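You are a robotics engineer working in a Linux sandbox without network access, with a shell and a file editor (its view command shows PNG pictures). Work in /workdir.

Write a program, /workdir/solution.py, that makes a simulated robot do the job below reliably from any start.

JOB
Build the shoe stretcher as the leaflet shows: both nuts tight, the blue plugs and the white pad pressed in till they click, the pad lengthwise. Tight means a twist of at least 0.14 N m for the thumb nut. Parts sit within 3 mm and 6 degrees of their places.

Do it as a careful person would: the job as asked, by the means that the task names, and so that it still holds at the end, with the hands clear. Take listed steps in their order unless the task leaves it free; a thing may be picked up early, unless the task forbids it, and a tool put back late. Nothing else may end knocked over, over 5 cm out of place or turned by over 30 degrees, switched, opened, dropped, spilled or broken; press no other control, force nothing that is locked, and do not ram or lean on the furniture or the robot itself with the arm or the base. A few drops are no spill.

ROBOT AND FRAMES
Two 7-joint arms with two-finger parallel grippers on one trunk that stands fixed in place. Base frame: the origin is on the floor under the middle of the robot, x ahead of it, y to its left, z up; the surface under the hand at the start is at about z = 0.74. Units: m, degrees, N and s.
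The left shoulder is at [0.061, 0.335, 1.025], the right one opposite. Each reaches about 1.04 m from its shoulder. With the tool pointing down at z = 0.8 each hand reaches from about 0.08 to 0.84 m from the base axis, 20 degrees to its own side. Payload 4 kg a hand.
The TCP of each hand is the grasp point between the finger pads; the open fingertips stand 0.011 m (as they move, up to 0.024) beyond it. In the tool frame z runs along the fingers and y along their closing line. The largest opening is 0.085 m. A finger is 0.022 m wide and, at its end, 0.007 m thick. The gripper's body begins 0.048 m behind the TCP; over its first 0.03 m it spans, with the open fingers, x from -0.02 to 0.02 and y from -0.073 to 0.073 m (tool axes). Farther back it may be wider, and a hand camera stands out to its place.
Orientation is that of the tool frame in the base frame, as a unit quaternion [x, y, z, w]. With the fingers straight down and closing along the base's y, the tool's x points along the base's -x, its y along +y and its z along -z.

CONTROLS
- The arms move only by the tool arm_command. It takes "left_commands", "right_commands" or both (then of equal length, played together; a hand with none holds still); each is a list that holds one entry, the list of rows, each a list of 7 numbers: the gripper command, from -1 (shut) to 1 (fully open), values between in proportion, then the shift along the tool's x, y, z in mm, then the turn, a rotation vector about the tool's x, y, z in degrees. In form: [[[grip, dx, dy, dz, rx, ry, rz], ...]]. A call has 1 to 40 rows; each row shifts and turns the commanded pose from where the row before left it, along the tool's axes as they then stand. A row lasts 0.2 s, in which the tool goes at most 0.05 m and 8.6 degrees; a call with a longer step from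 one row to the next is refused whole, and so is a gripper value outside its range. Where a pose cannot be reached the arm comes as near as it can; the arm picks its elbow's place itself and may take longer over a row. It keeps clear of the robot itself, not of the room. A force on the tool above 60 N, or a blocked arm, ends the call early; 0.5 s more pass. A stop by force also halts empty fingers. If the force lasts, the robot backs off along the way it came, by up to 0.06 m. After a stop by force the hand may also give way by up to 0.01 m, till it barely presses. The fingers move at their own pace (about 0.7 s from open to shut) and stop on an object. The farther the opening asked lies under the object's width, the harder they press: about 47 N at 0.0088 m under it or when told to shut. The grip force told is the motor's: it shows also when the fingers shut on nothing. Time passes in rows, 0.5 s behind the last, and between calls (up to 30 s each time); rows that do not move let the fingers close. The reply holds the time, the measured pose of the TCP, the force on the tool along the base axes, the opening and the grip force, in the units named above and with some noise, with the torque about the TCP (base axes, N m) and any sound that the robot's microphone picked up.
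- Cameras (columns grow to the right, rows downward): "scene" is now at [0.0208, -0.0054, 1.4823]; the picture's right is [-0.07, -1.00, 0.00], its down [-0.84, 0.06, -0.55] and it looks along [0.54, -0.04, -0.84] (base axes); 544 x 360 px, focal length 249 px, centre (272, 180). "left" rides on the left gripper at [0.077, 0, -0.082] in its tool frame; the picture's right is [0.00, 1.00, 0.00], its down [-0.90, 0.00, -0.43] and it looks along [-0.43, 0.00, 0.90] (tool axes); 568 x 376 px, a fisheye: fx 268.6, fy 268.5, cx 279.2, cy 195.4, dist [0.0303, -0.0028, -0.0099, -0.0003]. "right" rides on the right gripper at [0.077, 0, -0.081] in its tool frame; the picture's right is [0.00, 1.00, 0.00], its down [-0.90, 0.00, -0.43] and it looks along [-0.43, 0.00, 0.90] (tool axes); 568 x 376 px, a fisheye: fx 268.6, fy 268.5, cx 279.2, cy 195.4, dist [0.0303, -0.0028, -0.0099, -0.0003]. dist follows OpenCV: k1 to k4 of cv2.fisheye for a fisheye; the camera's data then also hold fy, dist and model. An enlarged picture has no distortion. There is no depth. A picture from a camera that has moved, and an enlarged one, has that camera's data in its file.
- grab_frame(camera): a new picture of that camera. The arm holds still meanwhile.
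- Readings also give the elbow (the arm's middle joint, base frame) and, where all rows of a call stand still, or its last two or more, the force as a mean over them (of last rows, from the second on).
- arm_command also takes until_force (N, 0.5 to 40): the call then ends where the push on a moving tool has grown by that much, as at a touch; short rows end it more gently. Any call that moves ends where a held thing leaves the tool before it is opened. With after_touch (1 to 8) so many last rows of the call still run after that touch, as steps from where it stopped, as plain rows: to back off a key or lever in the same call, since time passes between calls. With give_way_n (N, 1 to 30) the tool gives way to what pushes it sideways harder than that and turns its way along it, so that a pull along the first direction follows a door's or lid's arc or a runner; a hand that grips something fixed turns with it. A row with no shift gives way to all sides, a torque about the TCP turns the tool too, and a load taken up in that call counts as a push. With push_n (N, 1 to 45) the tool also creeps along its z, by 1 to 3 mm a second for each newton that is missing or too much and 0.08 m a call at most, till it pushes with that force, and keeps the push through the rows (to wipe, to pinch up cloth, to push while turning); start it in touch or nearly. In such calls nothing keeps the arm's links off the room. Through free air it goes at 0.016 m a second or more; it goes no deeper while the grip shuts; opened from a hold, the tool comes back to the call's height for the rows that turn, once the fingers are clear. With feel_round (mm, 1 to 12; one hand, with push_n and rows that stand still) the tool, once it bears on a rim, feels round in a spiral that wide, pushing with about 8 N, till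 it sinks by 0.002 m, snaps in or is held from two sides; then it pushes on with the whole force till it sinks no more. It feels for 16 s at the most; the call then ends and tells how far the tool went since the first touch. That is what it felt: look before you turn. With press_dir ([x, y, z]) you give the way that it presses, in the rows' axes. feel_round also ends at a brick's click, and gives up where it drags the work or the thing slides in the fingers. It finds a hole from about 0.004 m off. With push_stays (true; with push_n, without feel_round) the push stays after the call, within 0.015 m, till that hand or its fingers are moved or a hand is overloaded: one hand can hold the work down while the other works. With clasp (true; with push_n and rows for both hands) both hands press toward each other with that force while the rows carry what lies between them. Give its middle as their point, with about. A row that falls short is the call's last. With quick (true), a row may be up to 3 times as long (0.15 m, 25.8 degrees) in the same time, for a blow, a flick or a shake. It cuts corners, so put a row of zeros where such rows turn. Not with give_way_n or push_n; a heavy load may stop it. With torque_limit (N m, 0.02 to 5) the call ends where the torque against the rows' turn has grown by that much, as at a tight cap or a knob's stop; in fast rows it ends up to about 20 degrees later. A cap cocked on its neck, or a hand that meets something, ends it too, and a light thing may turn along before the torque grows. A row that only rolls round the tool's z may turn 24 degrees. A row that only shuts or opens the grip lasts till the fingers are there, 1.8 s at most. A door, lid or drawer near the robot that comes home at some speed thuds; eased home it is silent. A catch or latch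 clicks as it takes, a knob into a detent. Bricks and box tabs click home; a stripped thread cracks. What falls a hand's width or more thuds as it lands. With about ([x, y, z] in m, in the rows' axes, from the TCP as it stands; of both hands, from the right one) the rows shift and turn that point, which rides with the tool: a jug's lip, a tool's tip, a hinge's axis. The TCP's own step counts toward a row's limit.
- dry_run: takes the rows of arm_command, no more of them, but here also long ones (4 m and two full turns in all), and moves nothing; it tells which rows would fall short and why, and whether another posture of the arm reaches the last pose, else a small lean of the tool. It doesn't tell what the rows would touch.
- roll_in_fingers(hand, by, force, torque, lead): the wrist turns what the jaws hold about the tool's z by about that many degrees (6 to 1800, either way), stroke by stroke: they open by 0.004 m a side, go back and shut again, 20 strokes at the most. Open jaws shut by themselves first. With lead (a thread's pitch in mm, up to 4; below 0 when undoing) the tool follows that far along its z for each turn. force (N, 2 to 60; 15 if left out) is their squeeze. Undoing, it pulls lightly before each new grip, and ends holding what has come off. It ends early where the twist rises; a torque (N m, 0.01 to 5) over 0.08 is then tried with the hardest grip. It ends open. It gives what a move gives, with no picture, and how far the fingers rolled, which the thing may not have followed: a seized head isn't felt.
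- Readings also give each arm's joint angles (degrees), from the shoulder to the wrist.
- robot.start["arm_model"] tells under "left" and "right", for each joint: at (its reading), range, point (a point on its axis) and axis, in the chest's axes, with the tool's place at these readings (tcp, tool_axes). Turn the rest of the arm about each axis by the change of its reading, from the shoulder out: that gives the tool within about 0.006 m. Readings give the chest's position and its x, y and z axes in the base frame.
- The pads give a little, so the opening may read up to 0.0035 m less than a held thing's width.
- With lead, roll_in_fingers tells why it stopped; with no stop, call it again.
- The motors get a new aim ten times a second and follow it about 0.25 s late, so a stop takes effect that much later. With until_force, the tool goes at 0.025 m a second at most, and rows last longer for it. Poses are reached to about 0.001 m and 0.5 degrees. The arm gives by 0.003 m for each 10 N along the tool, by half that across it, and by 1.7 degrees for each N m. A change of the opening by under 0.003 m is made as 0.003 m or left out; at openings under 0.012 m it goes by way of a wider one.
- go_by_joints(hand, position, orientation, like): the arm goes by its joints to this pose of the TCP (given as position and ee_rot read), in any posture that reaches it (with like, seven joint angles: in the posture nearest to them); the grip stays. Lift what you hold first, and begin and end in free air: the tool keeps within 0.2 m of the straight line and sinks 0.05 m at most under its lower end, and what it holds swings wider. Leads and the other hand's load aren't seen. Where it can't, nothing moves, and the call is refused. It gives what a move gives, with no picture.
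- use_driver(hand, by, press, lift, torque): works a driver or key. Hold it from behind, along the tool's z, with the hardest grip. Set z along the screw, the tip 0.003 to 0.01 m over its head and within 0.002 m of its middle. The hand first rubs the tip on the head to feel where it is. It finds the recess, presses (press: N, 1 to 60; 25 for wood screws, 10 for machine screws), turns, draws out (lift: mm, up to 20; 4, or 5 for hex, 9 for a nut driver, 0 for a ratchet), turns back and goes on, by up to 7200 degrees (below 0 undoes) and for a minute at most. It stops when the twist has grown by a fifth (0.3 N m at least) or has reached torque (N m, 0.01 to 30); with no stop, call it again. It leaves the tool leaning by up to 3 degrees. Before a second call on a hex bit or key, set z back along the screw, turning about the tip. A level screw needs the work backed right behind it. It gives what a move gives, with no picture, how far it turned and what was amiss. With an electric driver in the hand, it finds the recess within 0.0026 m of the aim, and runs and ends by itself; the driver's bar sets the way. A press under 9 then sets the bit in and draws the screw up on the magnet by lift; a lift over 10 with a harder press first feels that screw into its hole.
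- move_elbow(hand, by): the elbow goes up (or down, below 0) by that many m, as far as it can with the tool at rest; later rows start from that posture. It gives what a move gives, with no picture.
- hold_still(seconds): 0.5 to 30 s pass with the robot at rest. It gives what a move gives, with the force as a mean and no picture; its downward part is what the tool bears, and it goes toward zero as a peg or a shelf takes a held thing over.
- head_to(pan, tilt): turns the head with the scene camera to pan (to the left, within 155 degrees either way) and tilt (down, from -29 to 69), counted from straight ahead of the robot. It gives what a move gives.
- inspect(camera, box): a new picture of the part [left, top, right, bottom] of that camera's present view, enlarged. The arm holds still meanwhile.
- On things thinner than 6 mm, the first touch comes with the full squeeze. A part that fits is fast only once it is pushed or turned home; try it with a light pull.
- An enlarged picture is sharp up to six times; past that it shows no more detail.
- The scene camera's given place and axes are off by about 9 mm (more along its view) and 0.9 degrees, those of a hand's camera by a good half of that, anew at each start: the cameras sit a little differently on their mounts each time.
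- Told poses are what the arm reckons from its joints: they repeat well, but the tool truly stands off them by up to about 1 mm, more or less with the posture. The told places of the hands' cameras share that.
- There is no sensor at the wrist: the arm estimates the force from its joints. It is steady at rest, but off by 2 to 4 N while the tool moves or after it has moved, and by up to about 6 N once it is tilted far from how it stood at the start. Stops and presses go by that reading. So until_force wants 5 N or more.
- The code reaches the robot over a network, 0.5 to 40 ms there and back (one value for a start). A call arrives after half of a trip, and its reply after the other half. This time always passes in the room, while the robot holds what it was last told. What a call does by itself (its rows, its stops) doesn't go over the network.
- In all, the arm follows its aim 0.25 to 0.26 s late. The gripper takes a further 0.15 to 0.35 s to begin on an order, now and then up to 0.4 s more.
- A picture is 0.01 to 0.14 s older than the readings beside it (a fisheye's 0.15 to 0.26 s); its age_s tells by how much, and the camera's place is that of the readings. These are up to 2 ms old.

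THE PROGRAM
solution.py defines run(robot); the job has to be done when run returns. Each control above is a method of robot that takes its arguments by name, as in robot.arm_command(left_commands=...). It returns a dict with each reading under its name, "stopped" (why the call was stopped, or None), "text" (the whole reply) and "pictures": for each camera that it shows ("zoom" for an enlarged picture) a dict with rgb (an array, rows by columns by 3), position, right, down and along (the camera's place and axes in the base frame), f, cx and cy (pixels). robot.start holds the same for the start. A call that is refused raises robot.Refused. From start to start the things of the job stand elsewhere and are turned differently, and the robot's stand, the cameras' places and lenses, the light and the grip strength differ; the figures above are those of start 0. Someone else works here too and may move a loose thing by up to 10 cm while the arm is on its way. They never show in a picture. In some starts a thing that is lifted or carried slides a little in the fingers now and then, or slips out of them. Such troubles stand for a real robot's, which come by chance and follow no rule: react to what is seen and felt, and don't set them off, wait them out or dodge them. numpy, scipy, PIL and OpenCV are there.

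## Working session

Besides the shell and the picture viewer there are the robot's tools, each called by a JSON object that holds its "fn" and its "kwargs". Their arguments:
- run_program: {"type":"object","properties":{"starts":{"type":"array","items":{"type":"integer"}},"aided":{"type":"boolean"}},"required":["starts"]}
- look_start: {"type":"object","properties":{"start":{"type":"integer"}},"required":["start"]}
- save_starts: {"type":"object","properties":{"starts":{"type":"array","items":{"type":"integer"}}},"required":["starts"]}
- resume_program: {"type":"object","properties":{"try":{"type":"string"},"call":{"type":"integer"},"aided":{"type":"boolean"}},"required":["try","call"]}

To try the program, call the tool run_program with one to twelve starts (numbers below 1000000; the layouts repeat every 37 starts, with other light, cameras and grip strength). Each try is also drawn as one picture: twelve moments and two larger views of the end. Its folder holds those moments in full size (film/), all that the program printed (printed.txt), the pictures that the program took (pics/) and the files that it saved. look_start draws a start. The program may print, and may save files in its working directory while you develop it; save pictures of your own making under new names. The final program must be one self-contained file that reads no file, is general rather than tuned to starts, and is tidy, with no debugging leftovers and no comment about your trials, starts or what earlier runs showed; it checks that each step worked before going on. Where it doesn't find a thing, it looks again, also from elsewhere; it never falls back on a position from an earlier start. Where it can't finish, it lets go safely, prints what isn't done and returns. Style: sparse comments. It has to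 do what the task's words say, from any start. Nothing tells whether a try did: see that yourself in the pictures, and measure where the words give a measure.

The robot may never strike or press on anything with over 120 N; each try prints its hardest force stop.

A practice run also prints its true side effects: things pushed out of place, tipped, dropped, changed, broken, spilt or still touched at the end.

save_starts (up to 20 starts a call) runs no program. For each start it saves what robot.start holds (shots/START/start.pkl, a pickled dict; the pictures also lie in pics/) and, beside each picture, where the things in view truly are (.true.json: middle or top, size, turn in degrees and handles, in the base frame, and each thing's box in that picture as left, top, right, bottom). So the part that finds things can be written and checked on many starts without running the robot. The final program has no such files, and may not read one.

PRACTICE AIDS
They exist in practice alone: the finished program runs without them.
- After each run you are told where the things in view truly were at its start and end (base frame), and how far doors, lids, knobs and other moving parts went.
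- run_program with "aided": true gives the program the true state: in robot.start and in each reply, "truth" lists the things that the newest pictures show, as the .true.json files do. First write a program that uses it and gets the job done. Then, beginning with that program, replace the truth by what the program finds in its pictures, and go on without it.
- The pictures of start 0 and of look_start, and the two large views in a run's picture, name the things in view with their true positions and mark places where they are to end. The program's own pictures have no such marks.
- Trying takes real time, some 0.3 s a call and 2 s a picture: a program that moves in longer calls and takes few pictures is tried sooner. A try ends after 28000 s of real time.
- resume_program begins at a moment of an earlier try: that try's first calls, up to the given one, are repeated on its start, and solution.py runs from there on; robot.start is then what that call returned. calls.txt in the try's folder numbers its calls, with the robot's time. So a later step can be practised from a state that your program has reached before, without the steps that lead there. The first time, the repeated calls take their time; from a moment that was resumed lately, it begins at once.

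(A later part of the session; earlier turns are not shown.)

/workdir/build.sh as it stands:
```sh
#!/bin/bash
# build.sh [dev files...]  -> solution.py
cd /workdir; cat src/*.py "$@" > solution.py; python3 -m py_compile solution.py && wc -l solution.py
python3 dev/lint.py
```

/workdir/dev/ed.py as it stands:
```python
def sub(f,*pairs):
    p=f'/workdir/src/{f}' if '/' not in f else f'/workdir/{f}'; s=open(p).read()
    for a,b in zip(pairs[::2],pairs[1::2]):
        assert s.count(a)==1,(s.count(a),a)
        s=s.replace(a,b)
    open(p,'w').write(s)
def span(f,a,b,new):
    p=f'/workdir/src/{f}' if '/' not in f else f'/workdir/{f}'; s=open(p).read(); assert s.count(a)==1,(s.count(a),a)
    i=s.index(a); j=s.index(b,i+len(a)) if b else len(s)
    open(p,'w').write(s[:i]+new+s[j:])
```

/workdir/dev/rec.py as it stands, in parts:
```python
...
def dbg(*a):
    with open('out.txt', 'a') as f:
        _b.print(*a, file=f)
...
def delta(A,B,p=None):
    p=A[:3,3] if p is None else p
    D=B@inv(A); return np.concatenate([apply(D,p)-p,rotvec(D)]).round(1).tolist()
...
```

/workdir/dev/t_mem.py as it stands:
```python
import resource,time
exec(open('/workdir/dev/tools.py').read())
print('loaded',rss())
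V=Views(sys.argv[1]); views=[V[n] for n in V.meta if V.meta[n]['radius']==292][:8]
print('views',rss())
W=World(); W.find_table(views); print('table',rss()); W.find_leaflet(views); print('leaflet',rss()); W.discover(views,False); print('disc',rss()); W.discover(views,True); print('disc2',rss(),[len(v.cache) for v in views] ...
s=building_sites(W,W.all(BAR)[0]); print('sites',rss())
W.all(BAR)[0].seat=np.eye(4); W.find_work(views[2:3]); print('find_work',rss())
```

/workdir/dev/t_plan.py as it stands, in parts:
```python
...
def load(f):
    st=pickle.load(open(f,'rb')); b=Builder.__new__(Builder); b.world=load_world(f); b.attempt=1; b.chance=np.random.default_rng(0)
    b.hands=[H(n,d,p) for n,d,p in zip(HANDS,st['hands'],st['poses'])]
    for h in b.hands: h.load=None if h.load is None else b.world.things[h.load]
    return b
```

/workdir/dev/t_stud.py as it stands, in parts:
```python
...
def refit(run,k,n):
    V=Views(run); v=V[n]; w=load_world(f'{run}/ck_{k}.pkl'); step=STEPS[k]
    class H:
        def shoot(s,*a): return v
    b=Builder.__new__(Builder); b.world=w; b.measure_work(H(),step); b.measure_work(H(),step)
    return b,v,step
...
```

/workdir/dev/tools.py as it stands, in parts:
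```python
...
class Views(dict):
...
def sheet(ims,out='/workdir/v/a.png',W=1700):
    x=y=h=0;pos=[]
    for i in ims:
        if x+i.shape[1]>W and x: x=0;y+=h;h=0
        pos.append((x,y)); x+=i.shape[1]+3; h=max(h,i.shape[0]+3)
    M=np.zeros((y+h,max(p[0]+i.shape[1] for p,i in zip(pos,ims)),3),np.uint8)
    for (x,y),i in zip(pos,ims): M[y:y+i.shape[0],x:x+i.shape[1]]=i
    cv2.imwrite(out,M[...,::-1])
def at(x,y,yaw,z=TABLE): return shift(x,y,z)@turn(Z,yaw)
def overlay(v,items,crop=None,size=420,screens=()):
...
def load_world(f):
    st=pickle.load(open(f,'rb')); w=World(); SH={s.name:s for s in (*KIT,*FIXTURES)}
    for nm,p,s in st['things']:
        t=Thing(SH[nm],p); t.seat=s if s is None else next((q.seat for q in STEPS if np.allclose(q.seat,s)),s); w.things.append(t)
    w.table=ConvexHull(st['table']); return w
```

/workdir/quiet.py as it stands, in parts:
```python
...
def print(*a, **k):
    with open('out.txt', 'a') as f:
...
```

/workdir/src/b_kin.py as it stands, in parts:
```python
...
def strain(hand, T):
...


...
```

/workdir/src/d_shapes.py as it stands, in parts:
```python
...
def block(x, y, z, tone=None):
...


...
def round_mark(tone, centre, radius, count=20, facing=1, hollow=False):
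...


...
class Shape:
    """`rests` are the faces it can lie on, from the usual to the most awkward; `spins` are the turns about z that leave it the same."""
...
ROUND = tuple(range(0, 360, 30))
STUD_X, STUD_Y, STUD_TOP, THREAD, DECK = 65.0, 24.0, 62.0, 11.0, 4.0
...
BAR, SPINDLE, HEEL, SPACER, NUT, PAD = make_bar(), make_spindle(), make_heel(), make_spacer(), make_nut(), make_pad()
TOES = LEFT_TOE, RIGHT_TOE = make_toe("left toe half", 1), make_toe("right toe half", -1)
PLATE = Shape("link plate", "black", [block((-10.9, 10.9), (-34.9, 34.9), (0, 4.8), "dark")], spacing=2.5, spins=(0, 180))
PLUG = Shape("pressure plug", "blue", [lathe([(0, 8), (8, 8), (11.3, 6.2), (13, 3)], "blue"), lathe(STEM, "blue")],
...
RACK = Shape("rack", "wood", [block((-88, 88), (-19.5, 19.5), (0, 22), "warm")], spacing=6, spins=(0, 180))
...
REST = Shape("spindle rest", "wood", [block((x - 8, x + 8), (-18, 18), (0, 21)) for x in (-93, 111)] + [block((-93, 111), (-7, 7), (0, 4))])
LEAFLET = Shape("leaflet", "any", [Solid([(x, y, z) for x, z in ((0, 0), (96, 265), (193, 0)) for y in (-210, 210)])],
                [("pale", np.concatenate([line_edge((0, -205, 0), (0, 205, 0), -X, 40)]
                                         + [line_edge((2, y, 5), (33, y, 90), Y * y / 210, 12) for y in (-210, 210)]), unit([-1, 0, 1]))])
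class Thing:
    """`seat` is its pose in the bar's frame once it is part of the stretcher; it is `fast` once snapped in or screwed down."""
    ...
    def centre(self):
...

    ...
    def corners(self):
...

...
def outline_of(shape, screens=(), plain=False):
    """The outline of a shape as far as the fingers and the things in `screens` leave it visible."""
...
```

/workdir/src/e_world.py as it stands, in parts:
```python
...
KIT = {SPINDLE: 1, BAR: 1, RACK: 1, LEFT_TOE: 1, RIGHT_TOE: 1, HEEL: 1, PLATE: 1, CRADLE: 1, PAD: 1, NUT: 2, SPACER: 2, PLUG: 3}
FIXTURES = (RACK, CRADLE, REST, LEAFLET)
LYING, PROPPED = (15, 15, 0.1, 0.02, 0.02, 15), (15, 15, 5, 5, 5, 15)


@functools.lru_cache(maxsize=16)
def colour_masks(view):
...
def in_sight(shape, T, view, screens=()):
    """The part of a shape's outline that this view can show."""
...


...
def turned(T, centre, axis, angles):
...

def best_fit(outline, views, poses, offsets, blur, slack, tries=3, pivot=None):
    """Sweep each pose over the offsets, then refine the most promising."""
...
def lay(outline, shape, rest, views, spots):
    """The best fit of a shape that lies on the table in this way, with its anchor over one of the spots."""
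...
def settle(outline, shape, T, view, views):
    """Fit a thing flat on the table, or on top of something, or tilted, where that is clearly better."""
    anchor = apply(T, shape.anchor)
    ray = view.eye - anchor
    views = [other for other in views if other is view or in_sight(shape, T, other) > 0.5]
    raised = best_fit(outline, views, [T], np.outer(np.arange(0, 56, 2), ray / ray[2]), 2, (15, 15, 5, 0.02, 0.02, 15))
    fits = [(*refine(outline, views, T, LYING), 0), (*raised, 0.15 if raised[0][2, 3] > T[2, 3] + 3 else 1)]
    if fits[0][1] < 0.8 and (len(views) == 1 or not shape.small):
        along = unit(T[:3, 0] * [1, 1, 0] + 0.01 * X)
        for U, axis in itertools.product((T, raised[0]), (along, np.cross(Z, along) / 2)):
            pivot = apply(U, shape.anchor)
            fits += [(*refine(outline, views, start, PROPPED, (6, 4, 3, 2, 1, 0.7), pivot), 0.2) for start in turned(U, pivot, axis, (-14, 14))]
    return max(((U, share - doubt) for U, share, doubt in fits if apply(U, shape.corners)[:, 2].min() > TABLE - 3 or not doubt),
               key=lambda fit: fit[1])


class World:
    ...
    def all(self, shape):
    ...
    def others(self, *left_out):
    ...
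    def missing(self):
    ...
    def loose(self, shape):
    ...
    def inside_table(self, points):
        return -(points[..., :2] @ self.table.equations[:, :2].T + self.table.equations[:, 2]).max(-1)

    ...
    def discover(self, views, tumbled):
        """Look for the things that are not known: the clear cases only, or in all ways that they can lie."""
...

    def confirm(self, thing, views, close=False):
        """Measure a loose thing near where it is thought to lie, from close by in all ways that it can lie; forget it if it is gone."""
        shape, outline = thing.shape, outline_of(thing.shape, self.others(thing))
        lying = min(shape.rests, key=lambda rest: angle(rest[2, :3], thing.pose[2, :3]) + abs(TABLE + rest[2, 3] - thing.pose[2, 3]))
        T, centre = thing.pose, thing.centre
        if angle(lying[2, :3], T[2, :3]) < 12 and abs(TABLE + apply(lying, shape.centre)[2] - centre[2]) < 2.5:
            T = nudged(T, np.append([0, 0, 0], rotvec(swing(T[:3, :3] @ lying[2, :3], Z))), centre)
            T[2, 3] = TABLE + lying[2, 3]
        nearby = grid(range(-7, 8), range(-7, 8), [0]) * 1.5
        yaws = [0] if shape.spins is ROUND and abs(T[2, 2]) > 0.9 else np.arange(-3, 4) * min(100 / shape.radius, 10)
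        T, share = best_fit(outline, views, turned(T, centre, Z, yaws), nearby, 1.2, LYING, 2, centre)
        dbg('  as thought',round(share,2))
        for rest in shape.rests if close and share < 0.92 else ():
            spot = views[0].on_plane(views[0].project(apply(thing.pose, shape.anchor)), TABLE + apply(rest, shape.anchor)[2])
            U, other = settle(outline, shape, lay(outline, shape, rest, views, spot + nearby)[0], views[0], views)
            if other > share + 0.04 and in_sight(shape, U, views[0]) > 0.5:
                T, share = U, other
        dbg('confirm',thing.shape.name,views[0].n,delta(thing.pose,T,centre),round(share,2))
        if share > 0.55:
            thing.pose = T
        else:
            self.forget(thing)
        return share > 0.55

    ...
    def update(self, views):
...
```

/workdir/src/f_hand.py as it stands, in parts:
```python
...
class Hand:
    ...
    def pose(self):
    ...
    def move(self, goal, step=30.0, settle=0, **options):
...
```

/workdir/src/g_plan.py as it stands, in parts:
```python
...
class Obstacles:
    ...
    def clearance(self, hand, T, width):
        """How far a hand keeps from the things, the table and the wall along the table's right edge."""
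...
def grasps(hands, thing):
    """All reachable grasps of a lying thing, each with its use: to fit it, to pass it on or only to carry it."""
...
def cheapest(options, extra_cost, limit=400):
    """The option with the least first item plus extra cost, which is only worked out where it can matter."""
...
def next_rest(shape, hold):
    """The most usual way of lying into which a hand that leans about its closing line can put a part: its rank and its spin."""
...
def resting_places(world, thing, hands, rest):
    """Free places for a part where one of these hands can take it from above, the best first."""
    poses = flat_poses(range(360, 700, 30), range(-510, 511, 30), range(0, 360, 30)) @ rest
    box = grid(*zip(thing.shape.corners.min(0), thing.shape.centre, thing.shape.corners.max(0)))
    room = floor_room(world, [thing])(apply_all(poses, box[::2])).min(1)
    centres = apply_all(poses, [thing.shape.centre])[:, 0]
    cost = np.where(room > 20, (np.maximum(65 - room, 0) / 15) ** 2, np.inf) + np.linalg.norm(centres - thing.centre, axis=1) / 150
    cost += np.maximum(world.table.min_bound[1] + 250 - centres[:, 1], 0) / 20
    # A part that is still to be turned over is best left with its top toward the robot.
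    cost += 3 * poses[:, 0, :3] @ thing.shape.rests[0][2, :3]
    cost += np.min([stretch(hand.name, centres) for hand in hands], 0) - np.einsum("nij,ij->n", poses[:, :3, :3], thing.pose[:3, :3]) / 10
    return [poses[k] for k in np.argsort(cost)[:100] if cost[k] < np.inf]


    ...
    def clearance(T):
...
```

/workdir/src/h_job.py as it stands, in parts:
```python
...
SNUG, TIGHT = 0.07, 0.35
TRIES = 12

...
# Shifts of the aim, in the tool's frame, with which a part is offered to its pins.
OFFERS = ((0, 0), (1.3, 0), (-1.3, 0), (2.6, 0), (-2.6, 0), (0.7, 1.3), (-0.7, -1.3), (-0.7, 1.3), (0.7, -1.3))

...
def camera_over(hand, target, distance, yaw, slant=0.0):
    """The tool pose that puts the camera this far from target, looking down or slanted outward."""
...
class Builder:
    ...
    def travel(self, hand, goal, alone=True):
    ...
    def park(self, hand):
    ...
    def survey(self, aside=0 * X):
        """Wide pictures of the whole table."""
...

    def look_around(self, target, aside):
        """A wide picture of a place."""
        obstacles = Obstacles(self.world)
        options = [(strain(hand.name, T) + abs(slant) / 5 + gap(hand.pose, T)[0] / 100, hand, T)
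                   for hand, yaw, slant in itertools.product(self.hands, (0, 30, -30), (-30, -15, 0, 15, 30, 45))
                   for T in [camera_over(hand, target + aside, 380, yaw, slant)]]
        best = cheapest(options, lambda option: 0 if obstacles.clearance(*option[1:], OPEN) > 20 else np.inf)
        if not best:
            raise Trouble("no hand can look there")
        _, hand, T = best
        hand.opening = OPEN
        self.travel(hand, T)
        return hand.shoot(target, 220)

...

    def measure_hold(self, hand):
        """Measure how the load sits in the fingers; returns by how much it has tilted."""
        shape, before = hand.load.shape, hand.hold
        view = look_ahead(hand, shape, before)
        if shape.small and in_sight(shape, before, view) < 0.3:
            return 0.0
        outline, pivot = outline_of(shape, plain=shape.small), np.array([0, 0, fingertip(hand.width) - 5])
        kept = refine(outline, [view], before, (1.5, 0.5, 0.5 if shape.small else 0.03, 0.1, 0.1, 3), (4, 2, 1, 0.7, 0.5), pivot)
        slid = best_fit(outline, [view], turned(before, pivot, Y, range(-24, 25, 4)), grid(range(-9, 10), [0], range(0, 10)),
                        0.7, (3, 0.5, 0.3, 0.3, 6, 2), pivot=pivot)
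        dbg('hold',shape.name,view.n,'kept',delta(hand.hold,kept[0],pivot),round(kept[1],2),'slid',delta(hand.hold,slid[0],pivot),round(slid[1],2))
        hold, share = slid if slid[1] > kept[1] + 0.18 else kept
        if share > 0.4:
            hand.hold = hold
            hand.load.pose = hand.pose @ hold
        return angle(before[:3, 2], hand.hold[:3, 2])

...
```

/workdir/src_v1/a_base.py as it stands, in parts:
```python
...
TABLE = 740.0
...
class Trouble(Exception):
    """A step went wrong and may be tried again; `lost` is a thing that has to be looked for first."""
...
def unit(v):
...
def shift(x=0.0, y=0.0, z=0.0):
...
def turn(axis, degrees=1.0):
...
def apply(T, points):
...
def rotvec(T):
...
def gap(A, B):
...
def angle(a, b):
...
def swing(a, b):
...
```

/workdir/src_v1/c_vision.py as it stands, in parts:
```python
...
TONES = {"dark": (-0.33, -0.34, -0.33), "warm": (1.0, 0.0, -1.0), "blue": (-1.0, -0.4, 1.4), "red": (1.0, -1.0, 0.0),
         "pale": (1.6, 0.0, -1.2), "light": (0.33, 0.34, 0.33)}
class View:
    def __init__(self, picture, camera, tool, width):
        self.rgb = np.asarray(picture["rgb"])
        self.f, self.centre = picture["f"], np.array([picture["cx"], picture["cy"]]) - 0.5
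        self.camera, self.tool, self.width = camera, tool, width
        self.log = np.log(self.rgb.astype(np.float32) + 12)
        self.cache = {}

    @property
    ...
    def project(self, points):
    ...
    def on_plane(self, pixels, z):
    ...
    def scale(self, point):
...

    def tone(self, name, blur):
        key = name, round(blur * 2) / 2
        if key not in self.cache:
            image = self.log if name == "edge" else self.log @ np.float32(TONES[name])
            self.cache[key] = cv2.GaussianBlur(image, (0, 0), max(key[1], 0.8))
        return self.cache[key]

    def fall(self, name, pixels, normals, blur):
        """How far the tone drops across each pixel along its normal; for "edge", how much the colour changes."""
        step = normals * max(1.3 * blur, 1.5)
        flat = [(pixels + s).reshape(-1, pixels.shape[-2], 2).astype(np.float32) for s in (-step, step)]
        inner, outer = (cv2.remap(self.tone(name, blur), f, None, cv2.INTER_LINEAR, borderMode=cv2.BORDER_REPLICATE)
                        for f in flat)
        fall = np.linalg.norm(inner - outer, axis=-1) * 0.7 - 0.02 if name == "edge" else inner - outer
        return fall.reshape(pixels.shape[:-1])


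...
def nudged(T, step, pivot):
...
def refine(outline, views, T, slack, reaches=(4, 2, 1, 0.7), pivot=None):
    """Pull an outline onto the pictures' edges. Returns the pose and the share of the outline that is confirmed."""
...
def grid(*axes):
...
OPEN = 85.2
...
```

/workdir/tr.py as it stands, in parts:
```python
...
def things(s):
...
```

```bash
cd /workdir; cp -r src src_v2; cat dev/ed.py; cat > /tmp/e.py <<'E'
def sub(f,a,b):
    p='/workdir/src/'+f; s=open(p).read(); assert s.count(a)==1,(f,a,s.count(a)); open(p,'w').write(s.replace(a,b))
sub('c_vision.py','''        self.log = np.log(self.rgb.astype(np.float32) + 12)
        self.cache = {}
''','''        self.log = np.log(self.rgb.astype(np.float32) + 12)
''')
sub('c_vision.py','''    def tone(self, name, blur):
        key = name, round(blur * 2) / 2
        if key not in self.cache:
            image = self.log if name == "edge" else self.log @ np.float32(TONES[name])
            self.cache[key] = cv2.GaussianBlur(image, (0, 0), max(key[1], 0.8))
        return self.cache[key]
''','''    @functools.lru_cache(maxsize=20)
    def tone(self, name, blur):
        return cv2.GaussianBlur(self.log if name == "edge" else self.log @ np.float32(TONES[name]), (0, 0), max(blur, 0.8))
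''')
sub('c_vision.py','''        inner, outer = (cv2.remap(self.tone(name, blur), f, None, cv2.INTER_LINEAR, borderMode=cv2.BORDER_REPLICATE)
                        for f in flat)
''','''        image = self.tone(name, round(blur * 2) / 2)
        inner, outer = (cv2.remap(image, f, None, cv2.INTER_LINEAR, borderMode=cv2.BORDER_REPLICATE) for f in flat)
''')
sub('e_world.py','lru_cache(maxsize=16)','lru_cache(maxsize=8)')
sub('e_world.py','''        return -(points[..., :2] @ self.table.equations[:, :2].T + self.table.equations[:, 2]).max(-1)''',
'''        return -functools.reduce(np.maximum, (points[..., :2] @ edge[:2] + edge[2] for edge in self.table.equations))''')
sub('h_job.py','''OFFERS = ((0, 0), (1.3, 0), (-1.3, 0), (2.6, 0), (-2.6, 0), (0.7, 1.3), (-0.7, -1.3), (-0.7, 1.3), (0.7, -1.3))''',
'''OFFERS = [(0, 0)] + [(x * sign, y * sign) for x, y in ((1.3, 0), (0.7, 1.2), (-0.7, 1.2), (2.6, 0), (2, 1.2), (-2, 1.2)) for sign in (1, -1)]''')
sub('h_job.py','TRIES = 12','TRIES = 20')
sub('d_shapes.py','''PLATE = Shape("link plate", "black", [block((-10.9, 10.9), (-34.9, 34.9), (0, 4.8), "dark")], spacing=2.5, spins=(0, 180))''',
'''PLATE = Shape("link plate", "black", [block((-10.9, 10.9), (-34.9, 34.9), (0, 4.8), "edge")],
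              [round_mark("edge", [0, y, 4.8], 3.4, 12) for y in (STUD_Y, -STUD_Y)], spacing=2.5, spins=(0, 180))''')
E
python3 /tmp/e.py && python3 dev/t_mem.py runs/042_start3; grep -E "TROUBLE|^pick" /tmp/mock/13/out.txt | sed -n '8,24p' | cut -c1-110
```

```text
def sub(f,*pairs):
    p=f'/workdir/src/{f}' if '/' not in f else f'/workdir/{f}'; s=open(p).read()
    for a,b in zip(pairs[::2],pairs[1::2]):
        assert s.count(a)==1,(s.count(a),a)
        s=s.replace(a,b)
    open(p,'w').write(s)
def span(f,a,b,new):
    p=f'/workdir/src/{f}' if '/' not in f else f'/workdir/{f}'; s=open(p).read(); assert s.count(a)==1,(s.count(a),a)
    i=s.index(a); j=s.index(b,i+len(a)) if b else len(s)
    open(p,'w').write(s[:i]+new+s[j:])
loaded (86, 91)
views (127, 127)
table (187, 187)
leaflet (189, 204)
disc (186, 211)
pick left right toe half [539.85 420.   757.06] lean 0.0 fit 14 [-0.0, -0.0, -0.0, 0.0, -0.0, 0.0] None
pick left spacer ring [495.31 316.17 744.  ] lean 0.0 fit 14 [0.0, 0.0, -0.0, 0.0, -0.0, 0.0] None
pick left spacer ring [878.54 611.45 748.01] lean 40.0 carry 14 [0.0, -0.0, 0.0, -0.0, -0.0, -0.0] None
pick left spacer ring [629.99 510.28 747.51] lean 0.0 carry 14 [0.0, 0.0, 0.0, 0.0, -0.0, -0.0] None
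pick left spacer ring [629.99 510.09 747.51] lean 0.0 carry 14 [-0.0, 0.0, -0.0, -0.0, 0.0, 0.0] None
pick left spacer ring [629.98 509.98 747.51] lean 0.0 carry 14 [0.0, -0.0, -0.0, -0.0, -0.0, 0.0] None
pick left spacer ring [629.99 510.09 747.51] lean 0.0 carry 14 [0.0, -0.0, -0.0, -0.0, -0.0, -0.0] None
!! TROUBLE 1 the spacer ring cannot be taken the right way 264
pick left spacer ring [629.99 510.09 747.51] lean 0.0 carry 14 [0.0, 0.0, -0.0, -0.0, -0.0, -0.0] None
pick left spacer ring [629.98 509.98 747.51] lean 0.0 carry 14 [-0.0, -0.0, -0.0, -0.0, 0.0, 0.0] None
pick left spacer ring [629.98 510.09 747.51] lean 0.0 carry 14 [-0.0, -0.0, -0.0, -0.0, 0.0, 0.0] None
pick left spacer ring [629.99 510.08 747.51] lean 0.0 carry 14 [-0.0, -0.0, 0.0, -0.0, -0.0, 0.0] None
pick left spacer ring [629.98 510.09 747.51] lean 0.0 carry 14 [-0.0, -0.0, -0.0, -0.0, -0.0, 0.0] None
!! TROUBLE 2 the spacer ring cannot be taken the right way 321
pick left spacer ring [629.96 509.67 747.51] lean 0.0 carry 14 [0.0, -0.0, 0.0, -0.0, 0.0, 0.0] None
pick left spacer ring [629.98 509.89 747.51] lean 0.0 carry 14 [-0.0, -0.0, -0.0, -0.0, 0.0, 0.0] None
pick left spacer ring [629.98 509.89 747.51] lean 0.0 carry 14 [-0.0, -0.0, 0.0, -0.0, 0.0, -0.0] NoneTraceback (most recent call last):
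  File "/workdir/dev/t_mem.py", line 7, in <module>
    W=World(); W.find_table(views); print('table',rss()); W.find_leaflet(views); print('leaflet',rss()); W.discover(views,False); print('disc',rss()); W.discover(views,True); print('disc2',rss(),[len(v.cache) for v in views])
                                                                                                                                                                                                        ^^^^^^^
AttributeError: 'View' object has no attribute 'cache'
```

```bash
cd /workdir && cat > dev/t_plate.py <<'E'
exec(open('/workdir/dev/tools.py').read())
import time
_ex=World.explain; log=[]
def ex(self,shape,*a):
    r=_ex(self,shape,*a); log.append((round(float(r[1]),2),round(float(r[2]),2))); return r
World.explain=ex
for d in sys.argv[1:]:
    V=Views(d); views=[V[n] for n in V.meta if V.meta[n]['radius']==292][:8]; w=load_world(d+'/ck_survey.pkl'); old=w.all(PLATE)[0]
    w.things=[t for t in w.things if t.shape in (SPINDLE,BAR,RACK,HEEL,REST,LEAFLET,*TOES)]; w.missing=lambda:[] if w.all(PLATE) else [PLATE]; log.clear(); t=time.time()
    w.discover(views,False); w.discover(views,True)
    print(d,old.centre.round(),[(p.centre-old.centre).round(1) for p in w.all(PLATE)],log[:5],f'{time.time()-t:.0f}s')
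E
python3 dev/t_plate.py runs/042_start* runs/035_start1 runs/033_start4
```

```text
runs/042_start11 [767. 334. 742.] [array([-0.1, -0. ,  0. ])] [(0.37, 0.74), (0.9, 0.93)] 0s
runs/042_start13 [627. 446. 743.] [array([-0.1,  0.2, -0. ])] [(0.97, 0.92)] 0s
runs/042_start17 [767. 339. 742.] [array([ 0.4,  6.4, -0. ])] [(0.07, 0.25), (0.39, 0.68), (0.76, 0.93)] 1s
runs/042_start2 [650. 288. 743.] [array([-0.2, -0.3, -0.1])] [(0.11, 0.29), (0.75, 0.9)] 0s
runs/042_start3 [630. 331. 742.] [array([-0.4, -0.2,  0.1])] [(0.99, 0.98)] 0s
runs/042_start5 [723. 250. 752.] [array([-0.1, -0. ,  0.3])] [(0.38, 0.72), (0.74, 0.8), (0.29, 0.56), (0.31, 0.65), (0.86, 0.8)] 1s
runs/042_start6 [629. 300. 743.] [array([-0.1,  0.1,  0. ])] [(0.87, 0.9)] 0s
runs/042_start7 [772. 237. 742.] [array([-0.1, -0.1,  0.1])] [(0.85, 0.89)] 0s
runs/035_start1 [790. 329. 743.] [array([-0. ,  0.1, -0. ])] [(0.34, 0.62), (0.85, 0.9)] 0s
runs/033_start4 [811. 194. 742.] [array([ 0.1, -0.3,  0. ])] [(0.86, 0.91)] 0s
```

```bash
cd /workdir; sed -i 's/,\[len(v.cache) for v in views\]//' dev/t_mem.py; python3 dev/t_mem.py runs/042_start3 | tail -2; cat dev/t_plan.py; cat > /tmp/p.py <<'E'
exec(open('/workdir/dev/t_plan.py').read().split("if __name__")[0])
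b=load('/tmp/mock/13/ck_t264.pkl'); w=b.world; t=w.loose(SPACER)[0]; print(t.pose.round(2),t.corners[:,2].min())
G=list(grasps(b.hands,t)); print(len(G))
print(collections.Counter((g.width,round(angle(g.pose[:3,2],-Z)/10)*10,next_rest(SPACER,g.hold)[0]) for g in G))
G.sort(key=lambda g:g.cost); print([ (k,round(g.cost,1)) for k,g in enumerate(G) if next_rest(SPACER,g.hold)[0]==0][:5])
E
python3 /tmp/p.py
```

```text
sites (185, 223)
find_work (197, 252)
"""offline builder from a trouble checkpoint"""
exec(open('/workdir/dev/tools.py').read())
class H(Hand):
    def __init__(s,n,d,p): s.name=n; s.__dict__.update(d); s.T,s.w,s.q=p; s.home=pointing_down([520,440*SIDE[n],TABLE+210],0)
    pose=property(lambda s:s.T); width=property(lambda s:s.w)
    def reading(s,_): return s.q
def load(f):
    st=pickle.load(open(f,'rb')); b=Builder.__new__(Builder); b.world=load_world(f); b.attempt=1; b.chance=np.random.default_rng(0)
    b.hands=[H(n,d,p) for n,d,p in zip(HANDS,st['hands'],st['poses'])]
    for h in b.hands: h.load=None if h.load is None else b.world.things[h.load]
    return b
[[  0.    -0.    -1.   634.  ]
 [  0.5   -0.87   0.   510.  ]
 [ -0.87  -0.5   -0.   747.5 ]
 [  0.     0.     0.     1.  ]] 739.5000111803272
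136
Counter({(8, 10, 1): 28, (8, 20, 1): 22, (8, 30, 1): 20, (16, 10, 1): 18, (8, 40, 1): 12, (16, 20, 1): 12, (8, 50, 1): 10, (16, 30, 1): 6, (8, 0, 1): 4, (16, 0, 1): 4})
[]
```

```bash
cd /workdir && grep -n -E "confirm|shoot|update|look_a|discover|fit_nearby" dev/mock.py | cut -c1-220
```

```text
41:            r.update({h+'_position':s.T[h][:3,3]/1000,h+'_ee_rot':Rotation.from_matrix(s.T[h][:3,:3]).as_quat(),h+'_width':s.w[h]/1000,h+'_joint angles':s.q[h],h+'_force':[0,0,0],h+'_torque':[0,0,0],h+'_grip_force':30
```

```bash
cd /workdir; ls dev; grep -l "confirm" dev/*.py; grep -n -E "exec|open\(" dev/mock.py | cut -c1-200; cat dev/mock_v*.py 2>/dev/null | cut -c1-220
```

```text
ba.pkl
ba.py
e1.py
e2.py
e3.py
e4.py
e5.py
e6.py
ed.py
fing.py
fobs.pkl
from.py
lint.py
mock.py
offers.py
rec.py
show.py
side.py
slips.py
sum.sh
t_depth.py
t_find.py
t_flip.py
t_hold.py
t_mem.py
t_plan.py
t_plate.py
t_push.py
t_stud.py
t_swivel.py
t_tilt.py
t_world.py
t_z.py
tools.py
x_dry.py
x_plug.py
x_toe.py
dev/t_find.py
4:SRC=open(os.environ.get('SOL','/workdir/solution.py')).read()
5:exec(compile(SRC,'/workdir/solution.py','exec'))
```

```bash
cd /workdir && grep -n -E "Builder\.|^def |^class " dev/mock.py | cut -c1-200; cat > /tmp/e.py <<'E'
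exec(open('/workdir/dev/ed.py').read())
sub('g_plan.py','''    # A part that is still to be turned over is best left with its top toward the robot.
    cost += 3 * poses[:, 0, :3] @ thing.shape.rests[0][2, :3]
''','''    # A part that is still to be turned over is best left with its top to one side, the way the hands lean best.
    cost += 3 * abs(poses[:, 0, :3] @ thing.shape.rests[0][2, :3])
''')
span('e_world.py','''    if fits[0][1] < 0.8 and (len(views) == 1 or not shape.small):''','''    return max(((U, share - doubt)''',
'''    if fits[0][1] < 0.8 and shape.radius * view.scale(anchor) > (60 if shape.small else 0):
        along = unit(T[:3, np.ptp(shape.corners, axis=0).argmax()] * [1, 1, 0] + 0.01 * X)
        for U, (axis, tilts) in itertools.product((T, raised[0]), ((along, (-32, -14, 14, 32)), (np.cross(Z, along), (-7, 7)))):
            pivot = apply(U, shape.anchor)
            fits += [(*refine(outline, views, start, PROPPED, (6, 4, 3, 2, 1, 0.7), pivot), 0.2) for start in turned(U, pivot, axis, tilts)]
''')
span('e_world.py','''    def confirm(self, thing, views, close=False):''','''        dbg('confirm',''',
'''    def refit(self, thing, views):
        """Fit a loose thing about where and how it is thought to lie."""
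        shape, T, centre = thing.shape, thing.pose, thing.centre
        lying = min(shape.rests, key=lambda rest: angle(rest[2, :3], T[2, :3]) + abs(TABLE + rest[2, 3] - T[2, 3]))
        if angle(lying[2, :3], T[2, :3]) < 12 and abs(TABLE + apply(lying, shape.centre)[2] - centre[2]) < 2.5:
            T = nudged(T, np.append([0, 0, 0], rotvec(swing(T[:3, :3] @ lying[2, :3], Z))), centre)
            T[2, 3] = TABLE + lying[2, 3]
        yaws = [0] if shape.spins is ROUND and abs(T[2, 2]) > 0.9 else np.arange(-3, 4) * min(100 / shape.radius, 10)
        return best_fit(outline_of(shape, self.others(thing)), views, turned(T, centre, Z, yaws), NEARBY, 1.2, LYING, 2, centre)

    def confirm(self, thing, views, close=False):
        """Measure a loose thing, from close by in all ways that it can lie; forget it if it is gone."""
        shape, outline = thing.shape, outline_of(thing.shape, self.others(thing))
        T, share = self.refit(thing, views)
        dbg('  as thought',round(share,2))
        for rest in shape.rests if close and share < CERTAIN else ():
            spot = views[0].on_plane(views[0].project(apply(thing.pose, shape.anchor)), TABLE + apply(rest, shape.anchor)[2])
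            U, other = settle(outline, shape, lay(outline_of(shape), shape, rest, views[:1], spot + NEARBY)[0], views[0], views)
            if other > share + 0.04 and in_sight(shape, U, views[0]) > 0.5:
                T, share = U, other
''')
sub('e_world.py',"views[0].n,delta(thing.pose,T,centre)","[v.n for v in views],delta(thing.pose,T,thing.centre)",
'''(15, 15, 5, 5, 5, 15)
''','''(15, 15, 5, 5, 5, 15)
NEARBY = grid(range(-7, 8), range(-7, 8), [0]) * 1.5
CERTAIN = 0.92
''')
E
python3 /tmp/e.py; grep -h "as thought" -A1 runs/042_start*/out.txt | grep -A1 -E "thought 0\.[0-8]" | grep -v "^--" | paste - - | awk '{print $3,$5,$6,$7,$NF}' | sort -k2,3 | tr '\n' ';' | cut -c1-1800
```

```text
8:def layout(seed):
28:class Mock:
0.0 heel block 22 0.0;0.83 heel block 22 1.0;0.88 instep pad 84 0.88;0.67 left toe half 0.67;0.84 left toe half 0.84;0.09 link plate 62 0.09;0.43 link plate 76 0.99;0.47 link plate 59 0.71;0.63 link plate 71 0.63;0.68 link plate 74 0.68;0.69 link plate 46 0.8;0.69 link plate 55 0.8;0.69 link plate 60 0.78;0.69 link plate 67 0.78;0.71 link plate 51 0.8;0.73 link plate 47 0.8;0.74 link plate 56 0.78;0.74 link plate 64 0.8;0.76 link plate 61 0.76;0.81 link plate 57 0.81;0.85 link plate 15 0.85;0.88 link plate 52 0.94;0.89 link plate 25 0.89;0.12 pressure plug 64 0.23;0.58 pressure plug 91 1.0;0.65 pressure plug 16 0.65;0.65 pressure plug 94 0.65;0.66 pressure plug 42 0.66;0.66 pressure plug 43 0.66;0.68 pressure plug 93 0.68;0.78 pressure plug 77 0.78;0.78 pressure plug 96 1.0;0.79 pressure plug 91 1.0;0.83 pressure plug 21 0.83;0.86 pressure plug 89 0.86;0.88 pressure plug 84 0.88;0.71 right toe half 0.71;0.74 right toe half 0.74;0.86 right toe half 0.86;0.89 right toe half 0.89;0.89 right toe half 0.89;0.53 stretcher bar 17 0.53;0.72 stretcher bar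 25 0.72;0.82 stretcher bar 17 0.82;0.84 stretcher bar 23 0.84;0.87 stretcher bar 15 0.87;0.87 stretcher bar 15 0.87;0.87 stretcher bar 17 0.87;0.88 stretcher bar 17 0.88;0.89 stretcher bar 15 0.89;0.7 thumb nut 76 1.0;0.73 thumb nut 17 0.73;0.83 thumb nut 49 0.83;0.85 thumb nut 23 0.85;0.87 thumb nut 74 0.87;0.89 thumb nut 43 0.89;
```

```bash
cd /workdir && wc -l dev/mock.py; sed -n '1,7p;60,140p' dev/mock.py | cut -c1-190
```

```text
122 dev/mock.py
"""Offline stand-in for the robot: kinematics, flat-shaded pictures, sticky grasps.  usage: mock.py SEED..."""
import sys,os,time,traceback,pickle
sys.path.insert(0,'/workdir'); os.chdir('/workdir'); from tr import things as true_things
SRC=open(os.environ.get('SOL','/workdir/solution.py')).read()
exec(compile(SRC,'/workdir/solution.py','exec'))
COL={BAR:(190,185,180),SPINDLE:(200,50,40),RACK:(170,120,70),REST:(170,120,70),CRADLE:(170,120,70),LEFT_TOE:(215,165,105),RIGHT_TOE:(215,165,105),HEEL:(215,165,105),
     PLATE:(50,48,45),PAD:(235,225,205),NUT:(160,120,20),SPACER:(175,170,165),PLUG:(30,70,150),LEAFLET:(225,215,190)}
            if w>s.w[h]: s.let_go(h); s.w[h]=w
            return
        if w<s.w[h]:
            for t in s.things:
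                if np.linalg.norm(t.centre-s.T[h][:3,3])>t.shape.radius+60 or t.shape in FIXTURES: continue
                p=apply(inv(s.T[h]),t.cloud if t.shape is not SPINDLE else apply(t.pose,grid(range(-100,140,3),(-4,4),[0]))); tip=fingertip(max(s.w[h]-14,w)); p=p[(abs(p[:,0])<11)&(p[:,2]<ti
                if len(p) and np.ptp(p[:,1])>w:
                    s.w[h]=np.ptp(p[:,1]); s.held[h]=(t,shift(0,-(p[:,1].max()+p[:,1].min())/2)@inv(s.T[h])@t.pose)
                    H=s.held[h][1]; a=H[1,:3].copy()
                    if len(t.shape.spins)>2 and abs(a[2])<.5: a[2]=0
                    else: a=np.where(abs(a)==abs(a).max(),a,0)
                    s.held[h]=(t,nudged(H,np.append([0,0,0],rotvec(swing(H[:3,:3]@a,Y))),np.array([0,0,tip-6]))); return
        s.w[h]=min(w,OPEN) if w<84.9 else OPEN
    def arm_command(s,left_commands=None,right_commands=None,**o):
        s.n+=1; h='left' if left_commands else 'right'; rows=(left_commands or right_commands)[0]
        assert 0<len(rows)<=40
        for r in rows:
            s.rows+=1
            assert np.linalg.norm(r[1:4])<=50 and np.linalg.norm(r[4:])<=(8.6 if np.linalg.norm(r[1:6])>1e-6 else 24),r
            s.grip(h,42.5*(r[0]+1)); T=s.T[h]@shift(*r[1:4])@turn(r[4:])
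            if strain(h,T)==np.inf and s.n>4: s.note(f'unreachable {h} call {s.n}')
            else: s.q[h]=best_posture(h,T)
            s.T[h]=T
            if s.held[h]: s.held[h][0].pose=T@s.held[h][1]
            for t in s.things:
                if not any(v and v[0] is t for v in s.held.values()) and np.linalg.norm(t.centre-T[:3,3])<t.shape.radius+250 and t.shape not in (PLUG,PAD) and box_gaps(shift(0,0,2.5)@T,s.w[h
            if s.held[h] and np.linalg.norm(r[1:4])>5 and s.rng.random()<s.drop:
                s.note(f'dropped {s.held[h][0].shape.name}'); s.let_go(h); s.w[h]=42.5*(r[0]+1); return s.reply('the held thing left the tool')
        return s.reply(text='heard: snap' if o.get('push_n',0)>10 or o.get('until_force',0)>20 else '')
    def roll_in_fingers(s,hand,**o):
        s.n+=1
        if s.held[hand]: s.T[hand]=shift(0,0,-9)@s.T[hand]; s.let_go(hand)
        s.w[hand]=30; return s.reply('the twist rose')
    def hold_still(s,**o): return s.reply()
    def go_by_joints(s,hand,position,orientation,like=None):
        s.T[hand]=shift(*np.array(position)*1000); s.T[hand][:3,:3]=Rotation.from_quat(orientation).as_matrix(); s.q[hand]=best_posture(hand,s.T[hand]); return s.reply()
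    def inspect(s,camera,box):
        s.pics+=1
        a=np.tan((np.array(box).reshape(2,2)-[279.2,195.4])/268.6); f=568/(a[1]-a[0]).max(); c=284-f*a.mean(0)
        pic=dict(s.cam(camera),f=f,cx=c[0],cy=c[1],rgb=np.zeros((568,568,3),np.uint8)); v=View(pic,s.T[camera]@s.mount,s.T[camera],0); im=pic['rgb']; im[:]=(200,180,150)
        def fill(P,col):
            if ((P-v.eye)@v.camera[:3,2]).max()>5: cv2.fillConvexPoly(im,cv2.convexHull((np.clip(v.project(P),-3e4,3e4)*16).round().astype(np.int32)),col,cv2.LINE_8,4)
        g=v.on_plane(np.stack(np.meshgrid(np.arange(568),np.arange(568)),-1),TABLE); im[(g[...,0]>s.near)&(abs(g[...,1])<700)]=(100,120,138)
        items=[]
        for t in s.things:
            for k,so in enumerate(t.shape.solids):
                col=COL[t.shape] if t.shape is not SPINDLE else (COL[SPINDLE],COL[NUT],(120,115,110),COL[NUT])[k]
                items.append((t.corners[:,2].min()+1e-3*k,apply(t.pose,so.corners),col))
            for tone,e,facing in t.shape.marks:
                if tone=='edge': items.append((apply(t.pose,e[:,0])[0,2]-12,apply(t.pose,e[:,0]),(255,255,255)))
                if tone=='dark' and (v.eye-t.centre)@(t.pose[:3,:3]@facing)>0: items.append((t.corners[:,2].min()+.1,apply(t.pose,e[:,0]),(90,60,35) if len(e)==20 else (35,22,12)))
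        for _,P,col in sorted(items,key=lambda i:i[0]): fill(P,col)
        for b in gripper_boxes(s.w[camera])[:10]: fill(apply(s.T[camera],grid(*b.T)),(30,28,26))
        pic['rgb']=np.clip(cv2.GaussianBlur(im,(0,0),.8)+s.rng.normal(0,1.5,(568,568,1)),0,255).astype(np.uint8)
        if os.environ.get('PICS'): cv2.imwrite(f'{s.pics:03d}.png',pic['rgb'][...,::-1])
        return dict(pictures=dict(zoom=pic))
Hand.find_mount=lambda self:True
if __name__=='__main__':
    for seed in map(int,sys.argv[1:]):
        d=f'/tmp/mock/{seed}'; os.system(f'rm -rf {d}; mkdir -p {d}'); os.chdir(d); m=Mock(seed); t=time.time(); _CALLS[0]=_N[0]=0
        try: run(m)
        except Exception: print(''.join(traceback.format_exc().splitlines(True)[-7:]))
        print(seed,f'{time.time()-t:.0f}s calls',m.n,'rows',m.rows,'pics',m.pics,'fitted',sum(t.seat is not None for t in m.things),m.notes[:8],flush=True)
```

```bash
cd /workdir; cat > /tmp/e.py <<'E'
exec(open('/workdir/dev/ed.py').read())
sub('dev/mock.py',"if tone=='edge': items.append((apply(t.pose,e[:,0])[0,2]-12,","if tone=='edge' and t.shape is PLATE: tone='dark'\n                if tone=='edge': items.append((apply(t.pose,e[:,0])[0,2]-12,")
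span('h_job.py','''    def look_around(self, target, aside):''','''    def measure_hold''','''    def view_from(self, target, aside):
        """Bring a camera high over a place, this far aside; returns its hand."""
        obstacles = Obstacles(self.world)
        options = [(strain(hand.name, T) + abs(slant) / 5 + gap(hand.pose, T)[0] / 100, hand, T)
                   for hand, yaw, slant in itertools.product(self.hands, (0, 30, -30), (-30, -15, 0, 15, 30, 45))
                   for T in [camera_over(hand, target + aside, 380, yaw, slant)]]
        best = cheapest(options, lambda option: 0 if obstacles.clearance(*option[1:], OPEN) > 20 else np.inf)
        if not best:
            raise Trouble("no hand can look there")
        _, hand, T = best
        hand.opening = OPEN
        self.travel(hand, T)
        return hand

    def look_around(self, target, radius):
        """Two pictures of a place, each time from elsewhere."""
        aside = apply(turn(Z, 70 * self.searches), X)
        return [self.view_from(target, aside * far).shoot(target, radius) for far in (70, -70)]

    def search(self):
        """Look where things were last seen, and all over the table if a part is still missing; then look closer at what was found."""
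        self.searches += 1
        known, places = list(self.world.things), list(self.world.last_seen)
        for k, place in enumerate(places):
            if all(np.linalg.norm(place - other) > 80 for other in places[:k]):
                self.world.update(self.look_around(place, 220))
        if set(self.world.missing()) - set(FIXTURES):
            for hand in self.hands:
                self.park(hand)
            self.world.update(self.survey(apply(turn(Z, 70 * self.searches), X) * [25, 60, 0]))
        self.world.last_seen = []
        for thing in self.world.others(*known):
            if thing.shape not in FIXTURES:
                self.world.confirm(thing, self.look_around(thing.centre, thing.shape.radius + 30), close=True)
        dbg('searched; missing',[s.name for s in self.world.missing()])

    def look_at(self, hand, thing):
        """Measure a lying thing from close by, and in case of doubt from a second place as well."""
        def shoot():
            return hand.shoot(thing.centre if thing.shape.radius < 100 else apply(hand.pose, [30, 0, 70]), min(thing.shape.radius + 16, 130))

        views = [shoot()]
        if thing.shape is not BAR and 0.25 < self.world.refit(thing, views)[1] < CERTAIN:
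            obstacles = Obstacles(self.world)
            options = [(strain(hand.name, T), T) for T in (hand.pose @ shift(x, y, -15) for x, y in grid((-30, -10), (-35, 35)))]
            if aside := cheapest(options, lambda option: 0 if obstacles.clearance(hand, option[1], hand.width) > 15 else np.inf):
                hand.move(aside[1], 15, 3)
                views.append(shoot())
        if not self.world.confirm(thing, views, close=True):
            raise Trouble(f"the {thing.shape.name} is not where it was")

''')
E
python3 /tmp/e.py; ./build.sh dev/rec.py; python3 dev/lint.py u; (TUMBLE=1 timeout 560 python3 dev/mock.py 10 11 > /tmp/mock_a.txt 2>&1 & TUMBLE=1 timeout 560 python3 dev/mock.py 13 12 > /tmp/mock_b.txt 2>&1; wait); cat /tmp/mock_a.txt /tmp/mock_b.txt | cut -c1-250
```

```text
2035 solution.py
unused ['TOE_SEATS', 'restore', 'run', 'side', 'side_view'] []
The shoe stretcher is built.
10 178s calls 456 rows 4321 pics 121 fitted 13 ['unreachable left call 171', 'unreachable left call 172', 'unreachable left call 218', 'unreachable left call 409', 'unreachable left call 418']
Gave up: there is no place for the right toe half. Not fitted: right toe half, spacer ring, spacer ring, link plate, thumb nut, thumb nut, pressure plug, pressure plug, pressure plug, instep pad.
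11 67s calls 151 rows 1237 pics 34 fitted 3 ['unreachable left call 123', 'unreachable left call 125', 'unreachable left call 126', 'unreachable left call 128', 'unreachable left call 129', 'hit right toe half call 150', 'hit right toe half call 151'
Gave up: no grasp reaches the thumb nut. Not fitted: thumb nut, pressure plug, pressure plug, pressure plug, instep pad.
13 176s calls 490 rows 4892 pics 191 fitted 8 ['unreachable left call 184', 'unreachable left call 185', 'unreachable left call 252']
Gave up: the right toe half was not found. Not fitted: right toe half, spacer ring, spacer ring, link plate, thumb nut, thumb nut, pressure plug, pressure plug, pressure plug, instep pad.
12 352s calls 290 rows 3134 pics 169 fitted 3 []
```

```bash
cd /workdir && cat > dev/t_conf.py <<'E'
"""t_conf.py RUN CK SHAPE x,y,z,yaw views ...: confirm a thing put there"""
exec(open('/workdir/dev/tools.py').read())
import time
ims=[]; A=sys.argv[1:]
def dbg(*a): print('  ',*a,end=';')
for run,ck,name,pose,vs in zip(*[A[k::5] for k in range(5)]):
    run='runs/'+run; V=Views(run); w=load_world(f'{run}/ck_{ck}.pkl'); sh=globals()[name]; t0=time.time(); views=[V[int(k)] for k in vs.split(',')]
    if pose=='-': t=min(w.loose(sh),key=lambda t:np.linalg.norm(t.centre-views[0].m['target']))
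    else:
        x,y,z,yaw=eval(pose); w.things=[t for t in w.things if t.shape is not sh or np.linalg.norm(t.centre[:2]-[x,y])>(40 if KIT[sh]>1 else 4000)]; t=Thing(sh,at(x,y,yaw,z)@sh.rests[0]); w.things.append(t)
    ok=w.confirm(t,views,True); print(ok,t.centre.round(1),t.pose[2,:3].round(2),f'{time.time()-t0:.0f}s'); ims+=[overlay(v,[(sh,t.pose)],1.3,270) for v in views]
sheet(ims)
E
python3 dev/t_conf.py 042_start3 6 PLATE - 46 042_start3 6 PLATE - 47 042_start3 6 PLATE 631,327,748,0 48 042_start3 6 PLATE 631,327,748,0 46,47 042_start6 t282 PLATE 460,20,780,90 71 042_start6 t282 PLATE 460,20,780,90 71,57
```

```text
     as thought 1.0;   confirm link plate [46] [-1.3   0.62 -0.04  0.   -0.    0.07] 1.0;True [628.8 331.5 742.4] [0. 0. 1.] 0s
     as thought 0.99;   confirm link plate [47] [-0.   -0.17 -0.04  0.   -0.    0.02] 0.99;True [630.1 330.7 742.4] [-0. -0.  1.] 0s
     as thought 0.75;   confirm link plate [48] [-0.92  3.5  -7.95  0.    0.   -0.87] 0.93;True [630.1 330.5 742.4] [-0.  0.  1.] 0s
     as thought 0.53;   confirm link plate [46, 47] [-0.9   3.83 -8.01  0.   -0.   -0.82] 0.77;True [630.1 330.8 742.4] [0. 0. 1.] 0s
     as thought 0.47;   confirm link plate [71] [ 2.89 -2.48 -0.    0.   -0.   -7.3 ] 0.47;False [460.   20.  782.4] [0. 0. 1.] 0s
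     as thought 0.44;   confirm link plate [71, 57] [ 1.8  -3.79 -0.    0.    0.   -0.36] 0.44;False [460.   20.  782.4] [0. 0. 1.] 0s
```

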